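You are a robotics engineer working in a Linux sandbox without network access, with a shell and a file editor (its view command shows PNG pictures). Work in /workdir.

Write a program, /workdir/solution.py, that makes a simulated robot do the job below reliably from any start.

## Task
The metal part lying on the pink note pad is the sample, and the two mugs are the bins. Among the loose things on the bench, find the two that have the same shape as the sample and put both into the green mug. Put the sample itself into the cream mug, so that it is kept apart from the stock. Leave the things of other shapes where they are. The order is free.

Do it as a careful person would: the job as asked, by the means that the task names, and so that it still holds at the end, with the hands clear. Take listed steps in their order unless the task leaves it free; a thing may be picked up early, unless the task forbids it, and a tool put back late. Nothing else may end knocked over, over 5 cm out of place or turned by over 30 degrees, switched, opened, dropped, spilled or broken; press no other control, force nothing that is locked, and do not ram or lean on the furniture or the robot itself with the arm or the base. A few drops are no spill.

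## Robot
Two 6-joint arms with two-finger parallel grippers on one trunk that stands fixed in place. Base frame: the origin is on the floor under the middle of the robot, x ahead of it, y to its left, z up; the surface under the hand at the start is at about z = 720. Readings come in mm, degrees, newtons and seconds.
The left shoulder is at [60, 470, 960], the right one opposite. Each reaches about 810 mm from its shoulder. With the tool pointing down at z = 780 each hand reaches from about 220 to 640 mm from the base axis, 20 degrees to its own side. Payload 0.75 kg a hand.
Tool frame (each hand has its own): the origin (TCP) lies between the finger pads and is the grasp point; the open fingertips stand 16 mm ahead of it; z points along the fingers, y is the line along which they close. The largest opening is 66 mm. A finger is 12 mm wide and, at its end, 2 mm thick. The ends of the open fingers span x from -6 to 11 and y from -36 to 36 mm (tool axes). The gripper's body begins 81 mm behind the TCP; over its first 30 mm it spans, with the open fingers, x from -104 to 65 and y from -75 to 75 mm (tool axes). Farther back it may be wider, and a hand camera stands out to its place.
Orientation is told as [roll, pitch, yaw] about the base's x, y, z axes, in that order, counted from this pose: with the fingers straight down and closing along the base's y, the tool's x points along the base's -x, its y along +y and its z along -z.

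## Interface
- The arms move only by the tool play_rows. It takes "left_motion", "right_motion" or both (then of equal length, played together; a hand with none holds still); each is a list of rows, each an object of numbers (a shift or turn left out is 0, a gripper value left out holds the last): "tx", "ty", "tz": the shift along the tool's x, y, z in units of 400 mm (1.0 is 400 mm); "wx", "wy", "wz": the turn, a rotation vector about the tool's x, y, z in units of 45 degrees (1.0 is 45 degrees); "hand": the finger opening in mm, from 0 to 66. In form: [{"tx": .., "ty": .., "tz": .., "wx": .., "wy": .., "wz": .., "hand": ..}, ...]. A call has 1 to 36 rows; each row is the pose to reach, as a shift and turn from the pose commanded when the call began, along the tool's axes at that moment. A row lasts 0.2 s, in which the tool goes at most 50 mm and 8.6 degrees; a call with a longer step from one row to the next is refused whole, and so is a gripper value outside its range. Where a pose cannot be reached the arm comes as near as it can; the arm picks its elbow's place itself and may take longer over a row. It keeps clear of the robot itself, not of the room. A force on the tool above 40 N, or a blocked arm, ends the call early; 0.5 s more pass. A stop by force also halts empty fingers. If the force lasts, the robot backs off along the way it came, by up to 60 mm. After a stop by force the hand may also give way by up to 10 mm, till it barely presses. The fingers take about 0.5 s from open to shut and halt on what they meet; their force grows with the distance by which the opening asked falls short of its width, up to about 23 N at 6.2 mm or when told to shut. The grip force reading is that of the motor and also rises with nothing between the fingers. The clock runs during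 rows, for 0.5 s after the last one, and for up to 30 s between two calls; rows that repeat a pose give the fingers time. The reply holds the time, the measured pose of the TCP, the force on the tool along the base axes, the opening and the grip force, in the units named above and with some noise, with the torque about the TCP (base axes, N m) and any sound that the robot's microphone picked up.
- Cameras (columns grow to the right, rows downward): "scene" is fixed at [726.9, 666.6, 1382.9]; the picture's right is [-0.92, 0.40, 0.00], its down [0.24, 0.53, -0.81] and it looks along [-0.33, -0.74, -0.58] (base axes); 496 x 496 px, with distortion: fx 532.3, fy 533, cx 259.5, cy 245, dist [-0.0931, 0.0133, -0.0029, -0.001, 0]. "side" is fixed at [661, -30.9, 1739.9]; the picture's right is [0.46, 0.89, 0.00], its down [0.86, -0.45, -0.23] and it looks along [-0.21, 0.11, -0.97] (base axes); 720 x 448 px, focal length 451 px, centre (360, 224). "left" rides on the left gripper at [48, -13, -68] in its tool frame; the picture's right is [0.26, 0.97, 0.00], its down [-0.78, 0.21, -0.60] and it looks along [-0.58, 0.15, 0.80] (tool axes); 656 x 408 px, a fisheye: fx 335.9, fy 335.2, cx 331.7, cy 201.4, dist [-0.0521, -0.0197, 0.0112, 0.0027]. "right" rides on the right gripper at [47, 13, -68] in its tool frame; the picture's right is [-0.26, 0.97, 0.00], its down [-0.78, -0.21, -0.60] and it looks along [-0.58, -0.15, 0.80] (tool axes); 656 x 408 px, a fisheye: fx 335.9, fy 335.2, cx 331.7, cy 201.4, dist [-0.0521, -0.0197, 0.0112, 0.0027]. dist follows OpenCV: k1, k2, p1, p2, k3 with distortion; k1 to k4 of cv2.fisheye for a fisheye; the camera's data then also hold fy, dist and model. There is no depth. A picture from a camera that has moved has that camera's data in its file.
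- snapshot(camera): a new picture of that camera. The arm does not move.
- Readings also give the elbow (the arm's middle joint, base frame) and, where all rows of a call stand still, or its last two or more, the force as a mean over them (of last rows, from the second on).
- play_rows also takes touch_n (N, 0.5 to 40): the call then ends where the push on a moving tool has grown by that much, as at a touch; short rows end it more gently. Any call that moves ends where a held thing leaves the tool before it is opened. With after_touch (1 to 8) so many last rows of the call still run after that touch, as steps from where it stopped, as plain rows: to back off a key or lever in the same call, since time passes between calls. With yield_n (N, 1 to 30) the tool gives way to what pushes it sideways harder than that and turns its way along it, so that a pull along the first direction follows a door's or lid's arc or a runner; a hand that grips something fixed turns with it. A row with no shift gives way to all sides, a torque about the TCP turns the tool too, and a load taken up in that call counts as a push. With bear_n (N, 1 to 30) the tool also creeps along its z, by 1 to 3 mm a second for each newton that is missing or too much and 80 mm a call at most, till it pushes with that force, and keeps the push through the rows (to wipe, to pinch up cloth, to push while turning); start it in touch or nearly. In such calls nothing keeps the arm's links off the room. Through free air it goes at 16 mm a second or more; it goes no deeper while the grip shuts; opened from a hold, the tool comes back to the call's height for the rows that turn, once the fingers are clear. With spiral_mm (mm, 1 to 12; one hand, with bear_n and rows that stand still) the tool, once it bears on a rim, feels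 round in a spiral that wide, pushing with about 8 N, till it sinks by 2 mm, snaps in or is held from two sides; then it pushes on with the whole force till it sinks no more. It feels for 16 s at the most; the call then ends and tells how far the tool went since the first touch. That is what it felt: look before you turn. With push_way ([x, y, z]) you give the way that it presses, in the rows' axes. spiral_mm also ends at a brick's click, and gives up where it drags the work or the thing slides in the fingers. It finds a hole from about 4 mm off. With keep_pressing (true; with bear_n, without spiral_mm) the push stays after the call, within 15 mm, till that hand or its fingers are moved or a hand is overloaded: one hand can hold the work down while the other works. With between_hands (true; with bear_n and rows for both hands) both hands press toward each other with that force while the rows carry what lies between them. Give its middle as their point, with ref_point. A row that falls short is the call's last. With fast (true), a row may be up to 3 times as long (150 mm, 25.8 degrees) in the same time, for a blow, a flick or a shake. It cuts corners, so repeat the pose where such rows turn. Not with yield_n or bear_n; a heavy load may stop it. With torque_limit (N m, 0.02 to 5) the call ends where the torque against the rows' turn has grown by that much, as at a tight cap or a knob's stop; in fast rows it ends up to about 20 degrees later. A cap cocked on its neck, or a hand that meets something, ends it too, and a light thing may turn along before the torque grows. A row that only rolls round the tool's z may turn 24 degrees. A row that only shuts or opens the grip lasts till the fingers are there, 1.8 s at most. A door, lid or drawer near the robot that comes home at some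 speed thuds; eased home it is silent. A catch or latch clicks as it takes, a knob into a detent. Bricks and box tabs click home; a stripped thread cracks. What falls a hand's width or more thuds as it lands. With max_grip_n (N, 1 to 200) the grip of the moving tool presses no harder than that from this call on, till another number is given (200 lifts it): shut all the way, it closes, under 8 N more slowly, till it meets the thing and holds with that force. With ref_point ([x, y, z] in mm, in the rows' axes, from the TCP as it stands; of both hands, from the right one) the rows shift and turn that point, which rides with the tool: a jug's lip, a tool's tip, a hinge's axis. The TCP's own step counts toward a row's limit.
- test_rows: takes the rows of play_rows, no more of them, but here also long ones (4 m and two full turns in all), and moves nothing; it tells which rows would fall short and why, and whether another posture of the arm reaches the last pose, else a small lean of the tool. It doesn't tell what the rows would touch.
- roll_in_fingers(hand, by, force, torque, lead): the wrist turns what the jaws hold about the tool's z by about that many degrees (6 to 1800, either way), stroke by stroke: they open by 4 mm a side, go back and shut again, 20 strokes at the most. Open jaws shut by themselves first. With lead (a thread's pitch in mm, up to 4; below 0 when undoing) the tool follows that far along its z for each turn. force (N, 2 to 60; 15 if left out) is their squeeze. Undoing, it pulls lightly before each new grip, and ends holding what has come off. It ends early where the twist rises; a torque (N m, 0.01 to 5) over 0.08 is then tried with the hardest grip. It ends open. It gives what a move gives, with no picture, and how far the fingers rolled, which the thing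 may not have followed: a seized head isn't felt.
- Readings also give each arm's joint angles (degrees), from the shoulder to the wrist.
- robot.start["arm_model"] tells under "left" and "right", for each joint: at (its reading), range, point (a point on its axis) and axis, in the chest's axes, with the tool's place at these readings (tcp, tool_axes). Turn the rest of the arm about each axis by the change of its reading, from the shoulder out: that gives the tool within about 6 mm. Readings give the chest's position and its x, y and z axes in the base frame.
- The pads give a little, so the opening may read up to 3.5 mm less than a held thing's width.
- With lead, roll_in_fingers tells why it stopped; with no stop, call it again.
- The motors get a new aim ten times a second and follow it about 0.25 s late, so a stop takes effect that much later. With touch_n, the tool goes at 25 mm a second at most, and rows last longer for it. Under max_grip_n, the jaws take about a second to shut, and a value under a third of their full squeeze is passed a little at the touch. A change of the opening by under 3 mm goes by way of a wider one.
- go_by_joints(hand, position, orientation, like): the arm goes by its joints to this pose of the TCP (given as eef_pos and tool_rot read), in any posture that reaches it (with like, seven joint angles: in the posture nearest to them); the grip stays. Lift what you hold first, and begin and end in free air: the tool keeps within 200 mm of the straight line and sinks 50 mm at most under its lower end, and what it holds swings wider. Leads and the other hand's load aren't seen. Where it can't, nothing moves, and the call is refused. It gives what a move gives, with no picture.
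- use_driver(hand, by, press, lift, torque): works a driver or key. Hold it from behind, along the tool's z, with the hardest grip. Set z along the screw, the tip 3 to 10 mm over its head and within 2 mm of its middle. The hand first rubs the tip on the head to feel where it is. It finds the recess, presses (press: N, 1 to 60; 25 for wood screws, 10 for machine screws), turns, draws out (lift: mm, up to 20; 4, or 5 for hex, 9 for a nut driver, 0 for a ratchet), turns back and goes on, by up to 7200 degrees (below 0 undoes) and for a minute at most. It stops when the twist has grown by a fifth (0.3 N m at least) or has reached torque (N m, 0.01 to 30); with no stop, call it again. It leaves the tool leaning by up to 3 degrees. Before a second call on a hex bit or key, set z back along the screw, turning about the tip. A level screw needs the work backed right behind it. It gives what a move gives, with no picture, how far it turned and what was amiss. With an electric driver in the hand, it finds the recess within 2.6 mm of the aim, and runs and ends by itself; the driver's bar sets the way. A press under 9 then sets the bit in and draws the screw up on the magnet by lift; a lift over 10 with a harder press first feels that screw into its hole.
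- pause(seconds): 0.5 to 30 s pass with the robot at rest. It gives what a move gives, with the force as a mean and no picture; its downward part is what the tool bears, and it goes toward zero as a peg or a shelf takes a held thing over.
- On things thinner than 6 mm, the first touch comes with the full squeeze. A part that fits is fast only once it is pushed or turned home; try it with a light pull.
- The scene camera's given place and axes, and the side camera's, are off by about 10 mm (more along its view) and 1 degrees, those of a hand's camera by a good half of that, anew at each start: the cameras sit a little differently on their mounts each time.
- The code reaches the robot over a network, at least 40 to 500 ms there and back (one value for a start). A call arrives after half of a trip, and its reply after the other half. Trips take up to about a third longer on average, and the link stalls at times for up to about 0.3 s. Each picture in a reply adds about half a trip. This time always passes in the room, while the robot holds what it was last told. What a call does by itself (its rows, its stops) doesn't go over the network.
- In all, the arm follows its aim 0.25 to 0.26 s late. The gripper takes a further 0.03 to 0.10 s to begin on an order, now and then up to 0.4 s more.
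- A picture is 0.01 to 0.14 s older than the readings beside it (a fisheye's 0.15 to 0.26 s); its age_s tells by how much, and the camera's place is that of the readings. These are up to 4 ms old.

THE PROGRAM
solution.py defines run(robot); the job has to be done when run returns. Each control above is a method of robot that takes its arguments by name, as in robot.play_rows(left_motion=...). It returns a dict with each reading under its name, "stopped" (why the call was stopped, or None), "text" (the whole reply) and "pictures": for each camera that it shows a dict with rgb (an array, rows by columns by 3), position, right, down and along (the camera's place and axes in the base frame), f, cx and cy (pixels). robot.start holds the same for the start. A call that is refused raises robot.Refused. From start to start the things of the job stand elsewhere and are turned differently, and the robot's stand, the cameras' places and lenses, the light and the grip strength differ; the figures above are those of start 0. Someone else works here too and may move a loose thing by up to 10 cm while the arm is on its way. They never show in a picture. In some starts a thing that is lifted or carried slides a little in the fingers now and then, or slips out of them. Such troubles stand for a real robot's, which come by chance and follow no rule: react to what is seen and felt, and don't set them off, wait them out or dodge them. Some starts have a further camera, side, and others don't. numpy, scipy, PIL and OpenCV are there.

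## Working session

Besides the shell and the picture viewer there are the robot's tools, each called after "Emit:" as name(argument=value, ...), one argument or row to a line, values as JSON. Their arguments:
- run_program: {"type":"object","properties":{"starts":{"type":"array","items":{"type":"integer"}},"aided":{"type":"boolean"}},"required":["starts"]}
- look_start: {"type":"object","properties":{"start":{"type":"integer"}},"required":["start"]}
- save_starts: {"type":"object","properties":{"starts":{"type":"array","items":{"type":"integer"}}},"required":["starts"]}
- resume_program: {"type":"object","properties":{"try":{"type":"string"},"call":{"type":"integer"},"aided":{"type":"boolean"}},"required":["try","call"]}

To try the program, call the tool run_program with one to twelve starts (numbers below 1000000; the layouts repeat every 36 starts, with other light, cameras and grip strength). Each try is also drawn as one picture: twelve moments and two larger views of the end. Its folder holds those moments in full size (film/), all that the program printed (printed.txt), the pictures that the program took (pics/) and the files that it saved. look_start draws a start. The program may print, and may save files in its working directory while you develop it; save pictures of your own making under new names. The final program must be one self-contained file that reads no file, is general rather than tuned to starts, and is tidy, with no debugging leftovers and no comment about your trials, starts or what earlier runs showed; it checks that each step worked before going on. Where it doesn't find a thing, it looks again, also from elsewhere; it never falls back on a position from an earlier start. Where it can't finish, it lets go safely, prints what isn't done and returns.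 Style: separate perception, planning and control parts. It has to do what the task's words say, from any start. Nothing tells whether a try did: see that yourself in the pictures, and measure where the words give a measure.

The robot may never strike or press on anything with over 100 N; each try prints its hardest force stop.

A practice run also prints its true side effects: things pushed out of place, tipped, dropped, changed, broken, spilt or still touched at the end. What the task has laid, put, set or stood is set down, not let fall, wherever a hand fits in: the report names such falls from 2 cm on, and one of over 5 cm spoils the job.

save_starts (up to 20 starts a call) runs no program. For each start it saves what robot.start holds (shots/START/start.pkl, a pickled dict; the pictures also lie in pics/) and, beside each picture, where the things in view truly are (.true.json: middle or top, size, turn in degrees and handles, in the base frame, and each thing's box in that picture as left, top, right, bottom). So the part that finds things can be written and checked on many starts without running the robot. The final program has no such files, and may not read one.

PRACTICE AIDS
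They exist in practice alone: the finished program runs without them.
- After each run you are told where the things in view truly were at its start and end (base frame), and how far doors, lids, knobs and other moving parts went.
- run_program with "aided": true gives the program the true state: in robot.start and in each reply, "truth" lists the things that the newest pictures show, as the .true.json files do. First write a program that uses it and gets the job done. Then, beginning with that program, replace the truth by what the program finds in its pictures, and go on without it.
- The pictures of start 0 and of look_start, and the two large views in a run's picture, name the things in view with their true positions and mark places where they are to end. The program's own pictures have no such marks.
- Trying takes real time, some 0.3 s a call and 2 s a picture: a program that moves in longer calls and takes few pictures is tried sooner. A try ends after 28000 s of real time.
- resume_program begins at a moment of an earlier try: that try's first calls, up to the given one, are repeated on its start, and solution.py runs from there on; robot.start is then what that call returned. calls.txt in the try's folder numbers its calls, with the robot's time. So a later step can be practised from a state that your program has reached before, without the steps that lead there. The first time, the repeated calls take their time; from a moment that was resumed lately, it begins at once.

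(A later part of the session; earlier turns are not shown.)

```bash
cd /workdir; cat src/c_things.py
```

```text
# ======================================================================================
# Perception: mugs, note pad and spoons
# ======================================================================================

MUG_RADIUS, MUG_HEIGHT, MUG_FLOOR = 39.0, 95.0, 7.0
SPOON_LENGTH = 140.0
SEARCH_AREA = ((110, -440), (790, 450))
LEAST_LIKENESS, LEAST_CLARITY = 0.19, 0.3


class Outline:
    """Curves, in a thing's own frame, along which it shows edges; they are judged in named parts."""

    def __init__(self, **parts):
        curves = [(name, curve) for name, (_, members) in parts.items() for curve in members]
        self.points = np.vstack([curve for _, curve in curves])
        self.tangents = np.vstack([unit(np.gradient(curve, axis=0)) for _, curve in curves])
        names = np.concatenate([[name] * len(curve) for name, curve in curves])
        self.members = np.array([names == name for name in parts], float).T
        self.weights = np.array([weight for weight, _ in parts.values()])

    def support(self, views, poses, tolerance):
        """The mean edge support of each part, for each pose."""
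        points = transform(poses, self.points)
        tangents = self.tangents @ np.swapaxes(poses[..., :3, :3], -1, -2)
        total, count = np.sum([view.edge_support(points, tangents, tolerance) for view in views], 0) @ self.members
        return total / np.maximum(count, 0.6 * np.sqrt(len(views)) * self.members.sum(0))

    def score(self, views, poses, tolerance):
        parts = self.support(views, poses, tolerance)
        return np.where(self.weights < 0, np.maximum(parts, 0), parts) @ self.weights

    def fit(self, views, pose_of, spread, tolerances, trials=200):
        """Search round zero, ever more finely, for the values whose pose the pictures support best."""
        random = np.random.default_rng(0)
        spread = np.array(spread, float)
        kept, scatter = np.zeros((1, len(spread))), np.diag(spread ** 2)
        for tolerance in tolerances:
            values = kept[random.integers(len(kept), size=trials)] + random.multivariate_normal(0 * spread, scatter, trials)
            values = np.vstack([kept, values])
            scores = self.score(views, pose_of(*values.T), tolerance) - 0.002 * ((values / spread) ** 2).sum(1)
            kept = values[np.argsort(-scores)[:trials // 14]]
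            scatter = 0.5 * np.cov(kept.T) + 0.1 * scatter
        return pose_of(*kept[:3].mean(0))


def spoon_height(along):
    """Height of a lying spoon's outline, so far from the end of its handle."""
    return np.interp(along, [0, 12, 22, 32, 52, 72, 84, 93, 115, 140],
                     [1.5, 1.3, 2.0, 3.4, 7.0, 10.9, 12.8, 12.0, 9.4, 8.6])


def spoon_half_width(along):
    bowl = 14.4 * np.sqrt(np.clip(1 - ((along - 116.5) / 23.5) ** 2, 0, 1))
    return np.maximum(bowl, np.interp(along, [15, 30, 50, 70, 88], [4.3, 4.0, 3.4, 2.7, 2.3]))


def handle_curves(first, last, count, beside=0.0):
    along = np.linspace(first, last, count)
    return [np.c_[along, sign * (spoon_half_width(along) + beside), spoon_height(along)] for sign in (-1, 1)]


def bowl_curve(beside=0.0):
    angle = np.radians(np.linspace(-160, 160, 22))
    along = 116.5 + (23.5 + beside) * np.cos(angle)
    return np.c_[along, (14.4 + beside) * np.sin(angle) * (1 - 0.08 * np.cos(angle)), spoon_height(along)]


def circle(radius, count=36):
    angle = np.linspace(0, 2 * np.pi, count, endpoint=False)
    return radius * np.c_[np.cos(angle), np.sin(angle), 0 * angle]


def ear_curves(radius, half_width):
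    angle = np.radians(np.linspace(-80, 80, 12))
    return [np.c_[46 + radius * np.cos(angle), np.full(12, y), -41 + radius * np.sin(angle)]
            for y in (-half_width, half_width)]


# A spoon's frame: x runs from the end of the handle to the tip of the bowl, z out of the hollow side.
HANDLE_END = np.array([[1.2, -2.6, 1.5], [0, 0, 1.5], [1.2, 2.6, 1.5]])
HANDLE_LINE = np.mean(handle_curves(3, 75, 9), 0)
SPOON_MIDDLE, SPOON_BOWL, SPOON_TIP = shift([70.0, 116.0, SPOON_LENGTH], 0.0, [7.0, 9.0, 8.6])
TURNED_OVER = SPOON_MIDDLE @ turn("x", 180) @ inverse(SPOON_MIDDLE)
LYING_SPOON = Outline(handle=(0.5, handle_curves(4, 88, 15)), bowl=(0.45, [bowl_curve()]), end=(0.05, [HANDLE_END]),
                      beyond=(-0.15, handle_curves(-22, -7, 3)),
                      beside=(-0.35, handle_curves(4, 80, 6, 8.0) + [bowl_curve(8.0)[1:-1:2]]))
HELD_SPOON = Outline(tail=(0.3, handle_curves(4, 44, 9)), neck=(0.3, handle_curves(50, 90, 9)),
                     bowl=(0.25, [bowl_curve()]), end=(0.15, [HANDLE_END]), beyond=(-0.1, handle_curves(-14, -5, 3)))
STANDING_SPOON = Outline(tail=(0.45, handle_curves(3, 32, 6)), neck=(0.45, handle_curves(44, 88, 7)),
                         end=(0.1, [HANDLE_END]), beyond=(-0.1, handle_curves(-14, -6, 2)),
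                         beside=(-0.3, handle_curves(6, 76, 5, 7.0)))
RIM = Outline(outer=(0.6, [circle(MUG_RADIUS)]), inner=(0.4, [circle(MUG_RADIUS - 4)]))
WALL = Outline(sides=(1.0, [np.linspace([6, sign * 38.4, -12], [6, sign * 37.5, -85], 10) for sign in (-1, 1)]))
EAR = Outline(outer=(1.0, ear_curves(26, 5.5)), inner=(0.5, ear_curves(18, 5.5)), round=(-0.5, ear_curves(37, 13)))


def middle(spoon):
    return place(spoon @ SPOON_MIDDLE)


def displacement(first, second):
    """How far a spoon's parts lie, on average, from where they are at another pose."""
    axis = np.linspace([0, 0, 7], [SPOON_LENGTH, 0, 7], 5)
    return length(transform(first, axis) - transform(second, axis)).mean()


def varied(spoon, pivot=SPOON_MIDDLE):
    """The poses near a spoon's, as a function of a shift and three turns about a pivot in its frame."""
    def pose_of(along, across, up, yaw, pitch, roll):
        return (spoon @ pivot @ shift(along, across, up) @ turn("y", pitch) @ turn("z", yaw) @ turn("x", roll)
                @ inverse(pivot))
    return pose_of


def contrast(colour):
    return np.sqrt((gradient(blur(colour, 0.8)) ** 2).sum(-1).mean(-1))


def fuse(views, sheet, flattest, feature):
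    """The mean, over the views that see each cell of a sheet, of a feature of their pictures."""
    total, count = 0.0, 0.0
    for view in views:
        pixels, seen = sheet.lay(view, flattest)
        total = total + np.atleast_3d(feature(sample(view.colour, pixels), seen)) * seen[..., None]
        count = count + seen[..., None]
    return (total / (count + 0.3)).astype(np.float32)


def peaks(scores, sheet, spacing, count):
    """Places of the highest local maxima of a score on a sheet."""
    found = np.argwhere((scores == ndimage.maximum_filter(scores, spacing)) & (scores > 0.02))
    return sheet.position(found[np.argsort(-scores[tuple(found.T)])[:count], ::-1])


def views_of(views, point, flattest=35, most=8):
    """The nearest views that see a point."""
    seeing = [view for view in views if view.sees(point, view.project(point))
              and unit(place(view.pose) - point)[2] > np.sin(np.radians(flattest))]
    return sorted(seeing, key=lambda view: length(place(view.pose) - point))[:most]


def area_round(point, reach=190):
    return point[:2] - reach, point[:2] + reach


class SpoonSkin:
    """Judges whether there is bare metal within a spoon's outline and a plain ground round it."""

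    def __init__(self):
        x, y = np.meshgrid(np.arange(-14, 155.0), np.arange(-28, 29.0))
        body = (abs(y) <= spoon_half_width(x)) & (x >= 0) & (x <= SPOON_LENGTH)
        distance = ndimage.distance_transform_edt(~body)
        self.points = np.stack([x, y, spoon_height(x)], -1)
        self.body, self.ground, self.bowl = body, (distance > 5) & (distance < 12), x > 93
        self.quarters = [body & self.bowl & (i * (x - 116) > 0) & (j * y > 0) for i in (-1, 1) for j in (-1, 1)]

    def patches(self, views, spoon):
        """The colours on and round a spoon in each view, and where they are seen."""
        points = transform(spoon, self.points)
        pixels = [view.project(points) for view in views]
        return (np.array([blur(sample(view.colour, at) - view.cast, 0.7) for view, at in zip(views, pixels)]),
                np.array([view.sees(points, at) for view, at in zip(views, pixels)]))

    def flaws(self, views, spoon):
        colour, seen = self.patches(views, spoon)
        busy = np.array([contrast(patch) for patch in colour])

        def mean(values, part):
            return (values * (seen & part)).sum() / max((seen & part).sum(), 30)

        glitter = min(mean(busy, quarter) for quarter in self.quarters)
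        dull = mean(busy, self.ground & self.bowl) / (glitter + 1e-6)
        tinted = mean(length(colour - colour.mean(-1, keepdims=True)) > 0.25, self.body)
        lopsided = mean(abs(colour - colour[:, ::-1]).mean(-1), self.ground & seen[:, ::-1])
        return dull + lopsided + 2 * tinted if glitter > 0 else np.inf

    def sparkle(self, views, spoon):
        """The contrast within the bowl in its weakest direction: reflections run every way, edges only one."""
        bowl, weakest = self.body & self.bowl, []
        for colour, seen in zip(*self.patches(views, spoon)):
            if seen[bowl].mean() > 0.6:
                slopes = gradient(blur(colour.mean(-1), 0.7))[bowl & seen]
                weakest.append(np.linalg.svd(slopes, compute_uv=False)[-1] / np.sqrt(len(slopes)))
        return np.mean(weakest) if weakest else 0.0


SPOON_SKIN = SpoonSkin()


def spoon_likeness(views, spoon):
    """How much like a lying spoon the views look at a pose: in outline, and in what is within it."""
    views = views_of(views, place(spoon @ SPOON_BOWL))
    if not views:
        return 0.0
    handle, bowl, _, _, beside = np.maximum(LYING_SPOON.support(views, spoon, 0.8), 0)
    return np.clip([np.sqrt(handle * bowl) - 0.4 * beside, 1.4 - SPOON_SKIN.flaws(views, spoon),
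                    SPOON_SKIN.sparkle(views, spoon) / 0.07], 0, 1).prod()


def refine_spoon(views, spoon, spread=(5, 3, 3, 3, 2, 8)):
    return LYING_SPOON.fit(views, varied(spoon), spread, (2.5, 2.0, 1.5, 1.0, 0.8, 0.8))


def spoon_at(views, bowl):
    """The spoon, either way up, that best fits a glittering spot taken for its bowl; or None."""
    heading, x, y = combinations(np.arange(0, 360, 4), (-5, 0, 5), (-5, 0, 5))
    poses = shift(bowl[0] + x, bowl[1] + y, bowl[2] - 9) @ turn("z", heading) @ shift(x=-116)
    rough = poses[LYING_SPOON.score(views, poses, 2.5).argmax()]
    if SPOON_SKIN.flaws(views, rough) > 1.5:
        return None
    upright = refine_spoon(views, rough)
    overturned = refine_spoon(views, upright @ TURNED_OVER, (4, 3, 3, 3, 5, 8))
    scores = LYING_SPOON.score(views, np.array([upright, overturned]), 0.8)
    return overturned if scores[1] > scores[0] + 0.015 else upright


def past_mugs(views, mugs):
    return [view.past([piece for mug in mugs for piece in mug.pieces()]) for view in views]


def overlap(first, second):
    """Whether two outlines of spoons lie for the most part on one another."""
    first, second = (transform(spoon, np.linspace([0, 0, 7], [SPOON_LENGTH, 0, 7], 29)) for spoon in (first, second))
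    return np.median(length((first[:, None] - second)[..., :2]).min(1)) < 7 or length(first[23] - second[23]) < 18


def find_spoons(views, mugs, bench, area=SEARCH_AREA, candidates=14):
    """The spoons that lie in an area, the clearest first. Where the bench's map shows other things, it takes more."""
    views = past_mugs(views, mugs)
    offsets = length(np.stack(np.mgrid[-36:37, -36:37], -1))
    ring = ((offsets > 29) & (offsets < 36)).astype(np.float32)
    rated = []
    for height in (9, 19):
        sheet = Sheet(*area, 1.0, BENCH_Z + height)
        busy = fuse(views, sheet, 35, lambda colour, _: contrast(colour))[..., 0]
        glitter = cv2.erode(blur(busy, 4), (offsets < 8).astype(np.uint8)[28:45, 28:45])
        for bowl in peaks(glitter / (cv2.filter2D(busy, -1, ring / ring.sum()) + 0.03), sheet, 31, candidates):
            near = views_of(views, bowl)
            spoon = spoon_at(near, bowl) if near else None
            if spoon is not None:
                doubt = 0.6 * bench.clutter_under(spoon) if bench else 0.1
                rated.append((spoon_likeness(views, spoon) * (1 - doubt), spoon))
    spoons = []
    for likeness, spoon in sorted(rated, key=lambda item: -item[0]):
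        if likeness > LEAST_LIKENESS and not any(overlap(spoon, other) for other in spoons):
            spoons.append(spoon)
    return spoons


def spoon_below(views, spoon):
    """A spoon's pose made exact from just above it; None if it is not there."""
    fitted = LYING_SPOON.fit(views, varied(spoon), (2, 2, 0.3, 1.2, 0.3, 3), (1.5, 1.0, 0.7, 0.5))
    return fitted if LYING_SPOON.support(views, fitted, 0.8)[:2].max() > 0.3 else None


def measure_hold(views, tool, opening, hold):
    """The tool's pose on the spoon that it holds; None if the views show no spoon there."""
    def past_near_finger(view):
        side = np.sign((place(view.pose) - place(tool)) @ tool[:3, 1])
        return view.past([transform(tool, piece) for piece in finger_pieces(opening, [side])])

    views = [past_near_finger(view) for view in views]
    along = place(hold @ shift(z=10))[0]
    poses = varied(tool @ inverse(hold), shift(along, 0, spoon_height(along)))
    spoon = HELD_SPOON.fit(views, poses, (7, 1, 2, 2, 12, 6), (2.5, 2.0, 1.4, 1.0, 0.7, 0.5, 0.5), 600)
    return inverse(spoon) @ tool if HELD_SPOON.support(views, spoon, 0.7)[:2].mean() > 0.3 else None


@dataclass(eq=False)
class Mug:
    rim: np.ndarray
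    ear: float
    colour: str
    spoons: list = field(default_factory=list)
    looked_from: list = field(default_factory=list)

    def pieces(self):
        """Convex bodies that cover the cup, its ear and the handles that stand in it."""
        cup = self.rim + np.vstack([circle(MUG_RADIUS, 16), circle(MUG_RADIUS - 2, 16) - [0, 0, MUG_HEIGHT]])
        ear = transform(shift(*self.rim) @ turn("z", self.ear), np.vstack(ear_curves(32, 6)))
        return [cup, ear] + [transform(spoon, np.vstack(handle_curves(0, 50, 2))) for spoon in self.spoons]


def judge_wall(view, rim):
    """How clear the outline and how green the colour of a mug's side is; None if the view doesn't show it."""
    toward = place(view.pose) - rim
    facing = shift(*rim) @ turn("z", bearing_of(toward))
    bearing, drop = combinations(range(-45, 46, 15), range(12, 80, 10))
    points = place(facing @ turn("z", bearing) @ shift(MUG_RADIUS - 1, 0, -drop))
    pixels = view.project(points)
    seen = view.sees(points, pixels)
    if seen.sum() < 10 or length(toward[:2]) < 80:
        return None
    return WALL.score([view], facing, 1.2), np.median(sample(view.colour, pixels)[seen] @ [-1, 1, 0])


def ear_bearing(views, mug):
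    """The direction in which a mug's ear stands out."""
    bearings = np.arange(0, 360, 3)
    views = [view.past(mug.pieces()[:1]) for view in views]
    return bearings[EAR.score(views, shift(*mug.rim) @ turn("z", bearings), 2.0).argmax()]


def refine_rim(views, rim, spread=2.0):
    """The middle of a mug's rim near a guess, and how clearly the views show it."""
    pose = RIM.fit(views, lambda *offset: shift(*rim - [0, 0, 1]) @ shift(*offset),
                   (spread, spread, 2 if len(views) > 1 else 0.3), (spread, 1.5, 0.8, 0.8), 100)
    return place(pose) + [0, 0, 1], RIM.score(views, pose, 0.8)


def mug_has_moved(views, mug):
    """Whether views that have a mug's place in them fail to show its rim there."""
    points = mug.rim + circle(MUG_RADIUS)
    views = [view for view in views_of(views, mug.rim, 12) if view.sees(points, view.project(points)).mean() > 0.7]
    if not views:
        return False
    rim, clarity = refine_rim(views, mug.rim, 3.0)
    return clarity < 0.3 or length(rim - mug.rim) > 9


def find_mugs(views, area=SEARCH_AREA):
    """The mugs that stand in an area, found by their rims: the clearest one of each colour."""
    sheet = Sheet(*area, 1.0, BENCH_Z + MUG_HEIGHT)
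    edges = fuse(views, sheet, 14, edge_field)
    y, x = np.mgrid[-42:43, -42:43]
    ring, angle = abs(np.hypot(x, y) - MUG_RADIUS + 2) < 3.5, 2 * np.arctan2(y, x)
    roundness = sum(cv2.filter2D(edges[..., channel], -1, ring * wave(angle) / ring.sum())
                    for channel, wave in enumerate((np.cos, np.sin)))
    rated = []
    for centre in peaks(roundness, sheet, 51, 4):
        near = views_of(views, centre, 14)
        rim, clarity = refine_rim(near, centre) if near else (centre, 0)
        walls = [wall for wall in (judge_wall(view, rim) for view in near) if wall]
        outline, greenness = np.median(walls, 0) if walls else (0, 0)
        if clarity > 0.38 and outline > 0.15:
            mug = Mug(rim, 0.0, "green" if greenness > 0.2 else "cream")
            mug.ear = ear_bearing(near, mug)
            rated.append((clarity * outline * min(len(near), 3), mug))
    return {mug.colour: mug for _, mug in sorted(rated, key=lambda item: item[0])}


def standing_clarity(views, spoon):
    tail, neck, _, _, beside = np.maximum(STANDING_SPOON.support(views, spoon, 0.7), 0)
    return np.sqrt(tail * neck) - 0.4 * beside


def standing_spoons(views, mug):
    """The spoons that stand in a mug, their handles leaning on its rim."""
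    def pose_of(bearing, x, y, z, roll):
        rest = place(turn("z", bearing) @ shift(MUG_RADIUS - 6))
        tip = place(turn("z", bearing) @ shift(x - 22, y, z + MUG_FLOOR + 2 - MUG_HEIGHT))
        down = unit(tip - rest)
        return (shift(*(mug.rim + tip).T) @ turn("z", bearing_of(down))
                @ turn("y", -np.degrees(np.arcsin(down[..., 2]))) @ turn("x", roll) @ turn("y", 2.7)
                @ shift(-SPOON_LENGTH, 0, -spoon_height(SPOON_LENGTH)))

    views = [view.past([], mouth=(mug.rim, MUG_RADIUS - 5)) for view in views]
    grid = np.array(combinations(np.arange(0, 360, 4), np.arange(-8, 50, 11), np.arange(-24, 25, 8), [0], (0, 90, 180, 270)))
    scores = STANDING_SPOON.score(views, pose_of(*grid), 1.5).reshape(90, -1)
    best, fitted = scores.max(1), []
    for index in np.flatnonzero((best == ndimage.maximum_filter1d(best, 5, mode="wrap")) & (best > 0.15)):
        rough = grid.reshape(5, 90, -1)[:, index, scores[index].argmax()]
        spoon = STANDING_SPOON.fit(views, lambda *change: pose_of(*(np.transpose(change) + rough).T),
                                   (3, 7, 6, 3, 40), (1.5, 1.0, 0.7, 0.7))
        fitted.append(spoon)
    spoons = []
    for spoon in sorted(fitted, key=lambda spoon: -standing_clarity(views, spoon)):
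        if standing_clarity(views, spoon) > LEAST_CLARITY:
            spoons.append(spoon)
            # What one handle explains must not count for another.
            pieces = [transform(spoon, np.vstack(handle_curves(at, at + 35, 3))) for at in (0, 35, 70, 105)]
            views = [view.past(pieces, view.mouth) for view in views]
    return spoons


class BenchMap:
    """The bench from above, fused from all views: where it is bare, how high things are, where the pad is."""

    def __init__(self, views, spoons):
        self.sheet = Sheet((110, -540), (800, 560), 2.0, BENCH_Z + 6)
        colour, seen = self.fuse_colours(views)
        red, green, blue = np.moveaxis(blur(colour, 1.0), -1, 0)
        levels = np.clip(colour * 70 + 128, 0, 255).astype(np.uint8)
        stands_out = abs(levels.astype(float) - cv2.medianBlur(levels, 25)).max(-1) / 70 > 0.13
        tinted = (abs(red - green - 0.03) > 0.12) | (abs(blue - red + 0.07) > 0.19)
        self.covered = self.painted((stands_out | tinted | ~seen).astype(np.uint8), spoons, 0)
        self.covered = cv2.morphologyEx(self.covered, cv2.MORPH_OPEN, np.ones((2, 2)))
        self.relief = self.heights()
        self.pad = self.find_pad(colour)
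        things = self.covered * ndimage.binary_erosion(seen, iterations=12, border_value=1)
        if self.pad is not None:
            things[length(self.sheet.points - self.pad) < 66] = 0
        self.clearance = cv2.distanceTransform(1 - things, cv2.DIST_L2, 5) * self.sheet.step

    def fuse_colours(self, views):
        """The colour of each cell, counted from the bench's, and whether any view sees it."""
        layers = []
        for view in views:
            pixels, seen = self.sheet.lay(view, 38)
            layers.append(np.ma.array(sample(blur(view.colour, 1.0), pixels), mask=np.dstack([~seen] * 3)))
        layers = np.ma.array(layers)
        for _ in range(4):
            coarse = layers[:, ::5, ::5]
            casts = np.ma.median((coarse - np.ma.median(coarse, 0)).reshape(len(views), -1, 3), 1)
            layers -= casts.filled(0)[:, None, None]
        fused = np.ma.median(layers, 0)
        seen = ~np.ma.getmaskarray(fused)[..., 0]
        return (fused - np.median(fused.data[seen], 0)).filled(0).astype(np.float32), seen

    def painted(self, mask, spoons, value):
        mask = mask.copy()
        for spoon in spoons:
            cells = self.sheet.cells(transform(spoon, LYING_SPOON.points))
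            cv2.fillConvexPoly(mask, cv2.convexHull(np.round(cells).astype(np.int32)), value)
        return mask

    def heights(self):
        """Heights that the hands keep above: over loose things, and over bulky ones such as pillows."""
        _, regions = cv2.connectedComponents(1 - cv2.dilate(self.covered, np.ones((7, 7))))
        bare = regions == np.bincount(regions.ravel(), regions.ravel() > 0).argmax()
        bulky = (~bare & (self.sheet.points[..., 0] > PLATFORM[1][0] + 150)).astype(np.uint8)
        bulky = cv2.dilate(cv2.erode(bulky, np.ones((81, 81))), np.ones((85, 85)))
        depth = cv2.distanceTransform(bulky, cv2.DIST_L2, 5) * self.sheet.step
        return BENCH_Z + np.interp(depth, [0, 30, 160], [20, 70, 150]).astype(np.float32)

    def height_at(self, points):
        return sample(self.relief, np.clip(self.sheet.cells(points), 0, np.array(self.relief.shape[::-1]) - 1))

    def clearance_at(self, points):
        """The distance from the things that are to be left alone; nought off the map."""
        return sample(self.clearance, self.sheet.cells(points))

    def clutter_under(self, spoon):
        """The share of a spoon's outline that lies on such things."""
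        return np.mean(self.clearance_at(transform(spoon, np.vstack(handle_curves(4, 88, 15) + [bowl_curve()]))) < 5)

    def free_space(self, spoons):
        """A function that gives the distance from all that is not bare bench, with spoons lying like this."""
        bare = 1 - self.painted(self.covered, spoons, 1)
        distance = cv2.distanceTransform(bare, cv2.DIST_L2, 5) * self.sheet.step
        return lambda points: sample(distance, self.sheet.cells(points))

    def find_pad(self, colour):
        """The middle of the pink note pad, or None."""
        red, green, blue = np.moveaxis(colour, -1, 0)
        pink = ((red - green > 0.12) & (blue - green > 0.06)).astype(np.uint8)
        pink = cv2.morphologyEx(pink, cv2.MORPH_OPEN, np.ones((5, 5)))
        pink = cv2.morphologyEx(pink, cv2.MORPH_CLOSE, np.ones((15, 15)))
        _, _, stats, centres = cv2.connectedComponentsWithStats(pink)
        areas = np.r_[0, stats[1:, cv2.CC_STAT_AREA]] * self.sheet.step ** 2
        return self.sheet.position(centres[areas.argmax()]) if areas.max() > 2000 else None
```

```bash
cd /workdir; cat src/d_plan.py src/e_control.py
```

```text
# ======================================================================================
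# Planning
# ======================================================================================

FINGERTIP = shift(1.0, 0.0, 16.2)
# Spheres (x, y, z, radius) that cover a finger, the gripper's body and a spoon, each in its own frame.
FINGER_SPHERES = np.array([[3, 1.5, 12, 4], [1, 4, 0, 9], [0, 8, -15, 14], [-1, 13, -35, 21], [2, 19, -58, 26]], float)
BODY_SPHERES = np.array([[-1, -53, -93, 27], [-1, 53, -93, 27], [0, 0, -110, 38], [0, 0, -155, 38],
                         [0, 0, -200, 42], [-83, 0, -112, 32], [-45, 0, -118, 30], [48, 0, -84, 23]], float)
SPOON_SPHERES = np.array([[x, 0, spoon_height(x), 5] for x in range(4, 100, 11)] + [[110, 0, 8, 13], [127, 0, 8, 13]])
GRASP_OPENING = 22.0
OVER_SPOON, OVER_MUG = shift(z=45), shift(z=110)


def hand_spheres(opening):
    finger = FINGER_SPHERES + [0, opening / 2, 0, 0]
    return np.vstack([finger, finger * [1, -1, 1, 1], BODY_SPHERES])


def carried(pose, spheres):
    return np.c_[transform(pose, spheres[:, :3]), spheres[:, 3]]


def forearm_points(model, joints):
    elbow, wrist, _ = model.frames(joints)
    return np.linspace(place(elbow), place(wrist), 5, endpoint=False, axis=-2)


def arm_spheres(model, joints, margin=12):
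    """Spheres round an arm's hand and forearm, in the base frame."""
    forearm = np.c_[forearm_points(model, joints), np.full(5, 45)]
    return np.vstack([carried(model.true_pose(joints), hand_spheres(FULL_OPENING)), forearm]) + [0, 0, 0, margin]


def platform_distance(points):
    return length(np.maximum(np.maximum(PLATFORM[0] - points, points - PLATFORM[1]), 0))


class Room:
    """Distances from the things that a hand must not run into."""

    def __init__(self, bench, mugs, spheres=()):
        self.bench, self.mugs = bench, list(mugs)
        handles = [carried(spoon, SPOON_SPHERES[:4]) for mug in self.mugs for spoon in mug.spoons]
        self.spheres = np.vstack([np.zeros((0, 4)), *handles, *spheres])

    def gaps(self, centres, radii, entered=None):
        """Free space round each set of spheres; the entered mug counts as hollow."""
        gap = platform_distance(centres)
        for mug in self.mugs:
            offset = centres - mug.rim
            out, up = length(offset[..., :2]) - MUG_RADIUS, np.maximum(offset[..., 2], 0)
            gap = np.minimum(gap, np.hypot(np.maximum(abs(out + 2) - 2 if mug is entered else out, 0), up))
            ear = offset @ turn("z", mug.ear)[:3, :3] - [45, 0, -40]
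            gap = np.minimum(gap, np.hypot(np.maximum(length(ear[..., ::2]) - 26, 0), ear[..., 1]) - 8)
        for *centre, radius in self.spheres:
            gap = np.minimum(gap, length(centres - centre) - radius)
        return (gap - radii).min(-1)

    def headroom(self, centres, radii):
        """Free space between each set of spheres and what lies on the bench."""
        ground = self.bench.height_at(centres) if self.bench else BENCH_Z + MUG_HEIGHT
        return (centres[..., 2] - radii - ground).min(-1)

    def drop_risk(self, points):
        """For each set of points of a spoon: how apt it is to hit something if it falls from there."""
        clear = self.bench.clearance_at(points)
        for mug in self.mugs:
            clear = np.minimum(clear, length((points - mug.rim)[..., :2]))
        return np.exp(-clear / (15 + 0.25 * abs(points[..., 2] - BENCH_Z))).mean(-1)

    def crowding(self, tools):
        """A cost for fingers that would come down on or next to other things."""
        points = transform(tools, np.array([[2, y, z] for y, z in ((-13, 14), (13, 14), (-22, -4), (22, -4))]))
        return 10 * np.clip(1 - self.bench.clearance_at(points).min(-1) / 16, 0, 1) ** 2

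    def hand_gap(self, tool, opening, entered=None):
        spheres = hand_spheres(opening)
        return np.minimum(self.gaps(transform(tool, spheres[:, :3]), spheres[:, 3], entered),
                          self.headroom(transform(tool, BODY_SPHERES[:, :3]), BODY_SPHERES[:, 3]))


def all_holds():
    """Ways to hold a spoon by its handle: tool poses in the spoon's frame, and the costs of their slants."""
    along, tilt, roll, flip = combinations([40, 47, 55, 65, 76], np.arange(-40, 36, 5),
                                           [0, -6, 6, -12, 12, -20, 20, -30, 30], [0, 180])
    raised = GRASP_OPENING / 2 * np.sin(np.radians(abs(roll)))
    tools = (shift(along, 0, raised) @ turn("x", roll) @ turn("y", -tilt) @ turn("x", 180) @ turn("z", flip)
             @ inverse(FINGERTIP))
    deep = spoon_height(along) - raised > 4.2
    return tools[deep], ((roll / 4.5) ** 2 + flip / 120 + ((tilt - 5) / 14) ** 2)[deep]


HOLDS, SLANT_COSTS = all_holds()


def hold_costs(failed=()):
    """The cost of each hold; those like the ones that have failed cost more."""
    along = place(HOLDS @ FINGERTIP)[:, 0]
    costs = SLANT_COSTS + abs(along - 47) / 6
    for hold in failed:
        unlike = abs(along - place(hold @ FINGERTIP)[0]) / 12 + length(turn_vector(inverse(hold) @ HOLDS)) / 25
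        costs = costs + 3 * np.exp(-unlike)
    return costs


def footing(spoon):
    """The level frame, on its ground, of a lying spoon."""
    x, y, z = middle(spoon)
    return shift(x, y, max(z - 7, BENCH_Z)) @ turn("z", bearing_of(spoon[:3, 0])) @ shift(-SPOON_LENGTH / 2)


def lift_off(room, spoon):
    """The shifts that lift a spoon; one that reaches under the platform is first drawn out, away from the mugs."""
    out = PLATFORM[1][0] + 18 - transform(spoon, SPOON_SPHERES[:, :3])[:, 0].min()
    if out <= 0:
        return [shift(z=55)]
    from_mug = min((middle(spoon) - mug.rim for mug in room.mugs), key=length)
    aside = out * np.sign(from_mug[1]) * (length(from_mug) < 260)
    return [shift(z=22), shift(out, aside, 22), shift(out, aside, 55)]


def shortfall(value, least, ample):
    """A cost that is nought from an ample value on and endless below the least."""
    return np.where(value >= least, 4 * np.clip((ample - value) / (ample - least), 0, 1) ** 2, np.inf)


def posture_cost(model, tools, bend=1):
    """How ill an arm suits these tool poses: near a limit, or with the wrist nearly straight."""
    joints = model.joints_for(tools, bend)
    return shortfall(model.slack(joints), 3, 15) + shortfall(abs(joints[..., 4]), 12, 30)


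def guarded_gap(model, tools):
    """The hand's distance from the platform by the robot's own readings, which its guard goes by."""
    spheres = hand_spheres(GRASP_OPENING)
    centres = transform(model.forward(model.joints_for(tools)), spheres[:, :3])
    return (platform_distance(centres) - spheres[:, 3]).min(-1)


def grasp_costs(model, room, tools, shifts=(OVER_SPOON,)):
    """Costs of taking these tool poses at the bench, and of the shifted poses that lead to and from them."""
    costs = posture_cost(model, tools)
    able = np.isfinite(costs)
    if able.any():
        poses = np.array([np.eye(4), *shifts])[:, None] @ tools[able]
        costs[able] += (posture_cost(model, poses[1:]).max(0) + room.crowding(tools[able])
                        + shortfall(room.hand_gap(poses, GRASP_OPENING).min(0), 5, 25)
                        + shortfall(guarded_gap(model, shift(z=-5) @ tools[able]), 8, 12))
    return costs


@dataclass(eq=False)
class Insertion:
    """The tool pose at which a spoon is let go in a mug, and the bend of the wrist that reaches it."""
    cost: float
    tool: np.ndarray
    bend: int


def plan_insertion(model, room, mug, hold, joints=None):
    """The best way to stand the held spoon in a mug; with joints, one near that posture."""
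    heading, lean, drop = combinations(np.arange(0, 360, 10), [0, 8, 15, 21, -8, -15, -21], [6, 12, 18, 32])
    floor = mug.rim - [0, 0, MUG_HEIGHT - MUG_FLOOR]
    for spoon in mug.spoons[:1]:
        floor = floor + 7 * unit(spoon[:3, 0] * [1, 1, 0]) + [0, 0, 6]
    tools = (shift(*floor) @ turn("z", heading) @ shift(z=drop + 38 * np.cos(np.radians(lean)))
             @ turn("y", 90 - lean) @ shift(38 - SPOON_LENGTH, 0, -8)
             @ (hold if hold[2, 2] < 0 else TURNED_OVER @ hold))
    common = (lean / 20) ** 2 + (drop / 14) ** 2 + (np.degrees(np.arccos(-tools[:, 2, 2])) / 70) ** 2
    best = Insertion(np.inf, tools[0], 1)
    for bend in (1, -1):
        costs = common + posture_cost(model, tools, bend) + (bend < 0)
        able, costs = tools[np.isfinite(costs)], costs[np.isfinite(costs)]
        if not len(able):
            continue
        descent = shift(z=np.array([[0], [30]])) @ able
        costs += (posture_cost(model, OVER_MUG @ able, bend)
                  + shortfall(room.hand_gap(descent, GRASP_OPENING, mug).min(0), 3, 14))
        if joints is not None:
            costs += np.nan_to_num(abs(model.joints_for(OVER_MUG @ able, bend) - joints).max(-1)) / 60
        if costs.min() < best.cost:
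            best = Insertion(costs.min(), able[costs.argmin()], bend)
    return best


@dataclass(eq=False)
class Transfer:
    """One pick and place: into the mug, or on to a spot of the bench from which that is easier."""
    cost: float = np.inf
    side: str = ""
    hold: np.ndarray = None
    spot: np.ndarray = None


def pick_costs(model, room, spoon, failed):
    shifts = [OVER_SPOON] + lift_off(room, spoon)
    return hold_costs(failed) + grasp_costs(model, room, footing(spoon) @ HOLDS, shifts)


def plan_direct(picks, room, mug):
    best = Transfer()
    for model, costs in picks.items():
        for index in np.argsort(costs)[:40]:
            if costs[index] + 1 >= best.cost:
                break
            cost = costs[index] + plan_insertion(model, room, mug, HOLDS[index]).cost
            if cost < best.cost:
                best = Transfer(cost, model.side, HOLDS[index])
    return best


def plan_staging(picks, room, mug, spoon, free_space):
    """The best way to lay a spoon on a bare spot from which one of the arms can take it to the mug."""
    x, y, heading = combinations(np.arange(280, 561, 20), np.arange(-300, 301, 20), np.arange(0, 360, 20))
    spots = shift(x, y, BENCH_Z) @ turn("z", heading) @ shift(x=-SPOON_LENGTH / 2)
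    centres = transform(spots, SPOON_SPHERES[:, :3])
    costs = (shortfall(free_space(centres).min(-1), 22, 70) + shortfall(room.gaps(centres, 0), 30, 60)
             + length(centres.mean(1) - middle(spoon)) / 150)
    spots, costs = spots[np.isfinite(costs)], costs[np.isfinite(costs)]
    onward, plain = np.full(len(spots), np.inf), hold_costs()
    for model, index in itertools.product(picks, np.flatnonzero(plain <= 0.7)):
        insertion = plan_insertion(model, room, mug, HOLDS[index]).cost
        if np.isfinite(insertion):
            onward = np.minimum(onward, insertion + plain[index] + grasp_costs(model, room, spots @ HOLDS[index]))
    costs += onward
    order = np.argsort(costs)[:min(1200, np.isfinite(costs).sum())]
    spots, costs, best = spots[order], costs[order], Transfer()
    for model, pick in picks.items() if len(spots) else ():
        for index in np.argsort(pick)[:30]:
            if pick[index] + costs[0] >= best.cost:
                break
            totals = pick[index] + costs + grasp_costs(model, room, spots @ HOLDS[index])
            if totals.min() < best.cost:
                best = Transfer(totals.min(), model.side, HOLDS[index], spots[totals.argmin()])
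    return best


def plan_transfer(models, room, spoon, mug, free_space, failed, detour=4.0):
    picks = {model: pick_costs(model, room, spoon, failed) for model in models}
    direct = plan_direct(picks, room, mug)
    if direct.cost < detour + 3:
        return direct
    staged = plan_staging(picks, room, mug, spoon, free_space)
    return staged if staged.cost + detour < direct.cost else direct


def postures_along(stops, count):
    return np.vstack([np.linspace(first, last, count) for first, last in zip(stops, stops[1:])])


def route_is_free(model, room, stops, spheres):
    """Whether the way through these postures keeps clear of the room, its very ends allowed for."""
    path = postures_along(stops, 25)
    centres = transform(model.true_pose(path), spheres[:, :3])
    for gap in (room.gaps(centres, spheres[:, 3]), room.headroom(centres, spheres[:, 3]),
                room.gaps(forearm_points(model, path), 45)):
        needed = [min(gap[end], 15) - 4 + length(centres - centres[end]).min(-1) / 8 for end in (0, -1)]
        if np.any(gap < np.minimum(np.minimum(*needed), 22)):
            return False
    return True


def plan_route(model, room, start, goal, opening, hold=None):
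    """Postures to pass from one to another. A held spoon is carried over bare bench, where a fall does no harm."""
    def exits(joints, offsets):
        moved = model.joints_for(shift(*np.transpose(offsets)) @ model.true_pose(joints), 1 if joints[4] >= 0 else -1)
        return [[]] + [[stop] for stop in moved if model.slack(stop) > 1 and abs(stop - joints).max() < 70]

    def cost(route):
        extent = length(np.diff(place(model.forward(np.array([start] + route))), axis=0)).sum() + 60 * len(route)
        if hold is None:
            return extent
        spoon = transform(model.true_pose(postures_along([start] + route, 10)) @ inverse(hold), SPOON_SPHERES[::2, :3])
        return extent + 12 * room.drop_risk(spoon[1:]) @ (length(np.diff(spoon, axis=0)).mean(-1) + 3)

    raised = [(0, 0, 60), (0, 0, 130), (60, 0, 60), (-60, 0, 60)]
    spheres, aside, routes = hand_spheres(opening), [], []
    if hold is not None:
        spheres = np.vstack([spheres, carried(inverse(hold), SPOON_SPHERES)])
        aside = [*circle(70, 8), *circle(150, 8)]
    for first, last in itertools.product(exits(start, raised + aside), exits(goal, raised)):
        halfway = (([start] + first)[-1] + (last + [goal])[0]) / 2
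        bypasses = [halfway + [0, -rise, fold, 0, 0, 0] for rise, fold in ((8, 0), (16, 0), (28, 0), (30, 25))]
        for between in [[]] + [[stop] for stop in bypasses if model.slack(stop) > 1]:
            routes.append(first + between + last + [goal])
    return next((route for route in sorted(routes, key=cost)
                 if route_is_free(model, room, [start] + route, spheres)), None)


def aimed_tools(model, target, distance, bearing, elevation, spin):
    """Tool poses that have the target in the free part of the hand camera's picture."""
    gaze = shift(*place(model.mount)) @ turn("y", -21)
    return (shift(*target) @ turn("z", bearing) @ turn("y", 90 + elevation) @ turn("z", spin)
            @ shift(z=-distance) @ inverse(gaze))


def plan_look(sight, room, points, preference, elevations=(45, 58, 72, 88)):
    """A posture from which a hand's camera sees the points; the preference prices each direction and posture."""
    model, target = sight.model, points.mean(0)
    distance, bearing, elevation, spin = combinations((230, 290, 360, 440, 530), np.arange(0, 360, 20), elevations,
                                                      np.arange(0, 360, 30))
    tools = aimed_tools(model, target, distance, bearing, elevation, spin)
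    cameras, joints = tools @ model.mount, np.nan_to_num(model.joints_for(tools))
    costs = (posture_cost(model, tools) + shortfall(joints[:, 2] - model.crook, 20, 55) + distance / 70
             + shortfall(place(tools)[:, 2] - BENCH_Z, 100, 140) + preference(unit(place(cameras) - target), joints))
    best = np.argsort(costs)[:500]
    tools, cameras, joints, costs = tools[best], cameras[best], joints[best], costs[best]
    framed = sample(cv2.erode(sight.free, np.ones((31, 31))), sight.lens.project(transform(inverse(cameras), points)))
    rays = np.linspace(points, place(cameras)[:, None], 12, endpoint=False, axis=-2)[..., 1:, :]
    costs += (12 * (1 - framed * (room.gaps(rays, 0) > 3)).mean(-1)
              + shortfall(room.hand_gap(tools, FULL_OPENING), 25, 55)
              + shortfall(room.gaps(forearm_points(model, joints), 45), 25, 40))
    return joints[costs.argmin()] if np.isfinite(costs.min()) else None


# Where the left camera looks first (x, y, distance, bearing, elevation, spin); the right one mirrors it.
SURVEY = np.array([(450, 380, 370, 80, 90, 30), (560, 130, 380, -35, 70, -90), (480, 220, 330, 110, 85, 65),
                   (640, 80, 350, -45, 60, -25), (520, 20, 380, -70, 60, -90), (300, 60, 360, -10, 75, -20),
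                   (270, 290, 360, -160, 90, -45), (420, 60, 350, 170, 88, -25), (270, 100, 340, -170, 68, -20)])


def survey_postures(model, repeat):
    """Postures that look over the whole bench, a little different ones each time."""
    mirror = np.array([1, model.outward, 1, model.outward, 1, model.outward])
    change = [(0, 0, 0, 0, 0, 0), (-20, 35, 0, 0, 0, 20), (10, 45, -15, 0, 0, -20)][repeat % 3]
    postures = [model.joints_for(aimed_tools(model, (x, y, BENCH_Z), *aim)) for x, y, *aim in (SURVEY + change) * mirror]
    return [joints for joints in postures if model.slack(joints) > 0]


def rest_posture(model):
    return model.joints_for(shift(330, model.shoulder[1], 1080) @ FINGERS_DOWN)


# ======================================================================================
# Control
# ======================================================================================

class Setback(Exception):
    """A step did not work out."""


class Arm:
    """Brings one soft, sticky arm to true poses, and takes its camera's pictures."""

    def __init__(self, robot, side):
        self.robot, self.side = robot, side
        self.model = ArmModel(robot.start, side)
        self.opening = FULL_OPENING
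        self.command = self.model.read_pose(robot.start)
        self.sense = np.zeros(6)
        self.load = None
        self.take(robot.start)
        self.sight = View(robot.start["pictures"][side], self.model, self.joints, FULL_OPENING)

    def take(self, reply):
        self.joints = self.model.exact_joints(reply)
        self.width = reply[self.side + "_gripper_width"]

    @property
    def pose(self):
        return self.model.true_pose(self.joints)

    @property
    def bend(self):
        return 1 if self.joints[4] >= 0 else -1

    def aim(self, joints, last):
        """The joints to ask for so that, coming from the last ones, the arm comes to rest at these."""
        self.sense = np.clip(self.sense + (joints - last) / 0.1, -1, 1)
        load = np.r_[0, self.model.levers(joints) / [500, 300, 90, 90], 0]
        sag = [0, 0.31, 0, 0, 0, 0] + load * [0, 0.85, 0.32, 0.6, 0.3, 0]
        friction = [0.14, 0.48, 0.36, 0.08, 0.2, 0.22] + load * [0, 0.48, 0, 0, 0, 0]
        return joints - sag + friction * self.sense

    def finish(self, reply, command, may_stop=False):
        self.take(reply)
        self.command = self.model.read_pose(reply) if reply["stopped"] else command
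        if reply["stopped"] and not may_stop:
            raise Setback(f"the {self.side} arm stopped: {reply['stopped']}")
        return bool(reply["stopped"])

    def swing(self, joints, stride=80):
        """Go to a posture through free air, no joint turning by more than the stride in one call."""
        count = int(abs(joints - self.joints).max() / stride) + 1
        for stop in np.linspace(self.joints, joints, count + 1)[1:]:
            aim = np.clip(self.aim(stop, self.joints), *self.model.limits)
            command = self.model.forward(aim)
            try:
                self.finish(self.robot.go_by_joints(hand=self.side, position=place(command).tolist(),
                                                    orientation=reading_angles(command).tolist(),
                                                    like=self.model.robot_joints(aim)), command)
            except self.robot.Refused as refusal:
                if stride < 25:
                    raise Setback(f"the {self.side} arm has no way there: {refusal}") from refusal
                self.swing(stop, stride / 2)

    def play(self, commands, openings, may_stop=False, **options):
        """Send commanded poses as rows; tells whether the call was stopped."""
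        rows = []
        for command, opening in zip(commands, openings):
            change = inverse(self.command) @ command
            values = np.r_[place(change) / 400, turn_vector(change) / 45, opening]
            rows.append(dict(zip(("tx", "ty", "tz", "wx", "wy", "wz", "hand"), values.tolist())))
        try:
            reply = self.robot.play_rows(**{self.side + "_motion": rows}, **options)
        except self.robot.Refused as refusal:
            raise Setback(f"the {self.side} arm's move was refused: {refusal}") from refusal
        self.opening = openings[-1]
        return self.finish(reply, commands[-1], may_stop)

    def glide(self, pose, step=18.0, touch=None):
        """Go straight to a true pose, so many mm in each row; tells whether a touch ended that early."""
        start, last, commands = self.pose, self.joints, []
        change = inverse(start) @ pose
        change = np.r_[place(change), turn_vector(change)]
        count = min(int(max(length(change[:3]) / step, length(change[3:]) / 5)) + 1, 34)
        for share in np.arange(1, count + 1) / count:
            joints = self.model.joints_for(start @ nudge(change * share), self.bend)
            if self.model.slack(joints) < 0 or abs(joints - last).max() > 25:
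                raise Setback(f"the {self.side} arm cannot follow the line")
            commands.append(self.model.forward(self.aim(joints, last)))
            last = joints
        options = {"touch_n": touch, "may_stop": True} if touch else {}
        return self.play(commands + commands[-1:], [self.opening] * (count + 1), **options)

    def land(self, pose):
        """Stand the fingertips lightly on the ground, which is near the height of this pose or a little lower."""
        self.glide(shift(z=10) @ pose, 10)
        for depth in np.arange(4, max(place(pose @ FINGERTIP)[2] - BENCH_Z, 0) + 9, 4):
            below = shift(z=-depth) @ pose
            self.glide(below, 2.5)
            held_up = place(self.pose)[2] - place(below)[2]
            if held_up > 2:
                self.play([shift(z=min(held_up - 2, 10)) @ self.command], [self.opening])
                return

    def lower(self, pose):
        """Go gently down to a pose; tells whether the hand got there. Friction can feel like a touch once."""
        if self.glide(pose, 4, touch=25):
            self.glide(pose, 4, touch=15)
        return place(self.pose)[2] < place(pose)[2] + 15

    def grip(self, *openings):
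        self.play([self.command] * len(openings), openings)

    @property
    def holds_something(self):
        return self.opening == 0 and self.width > 1

    def check_grip(self):
        if not 2.8 < self.width < 10.5:
            raise Setback(f"the {self.side} fingers stand {self.width} mm apart, which is no spoon's handle")

    def release(self):
        """Open the fingers a little; a spoon that they held is from now on taken to lie below them."""
        if self.load:
            spoon = footing(self.pose @ inverse(self.load.hold))
            spoon[2, 3] = BENCH_Z
            self.load.errand.spoon, self.load = spoon, None
        self.grip(max(self.width + 6, 12), *[max(self.width + 6, GRASP_OPENING)] * 3)

    def look(self):
        self.take(self.robot.pause(seconds=0.5))
        picture = self.robot.snapshot(camera=self.side)["pictures"][self.side]
        return View(picture, self.model, self.joints, self.width)
```

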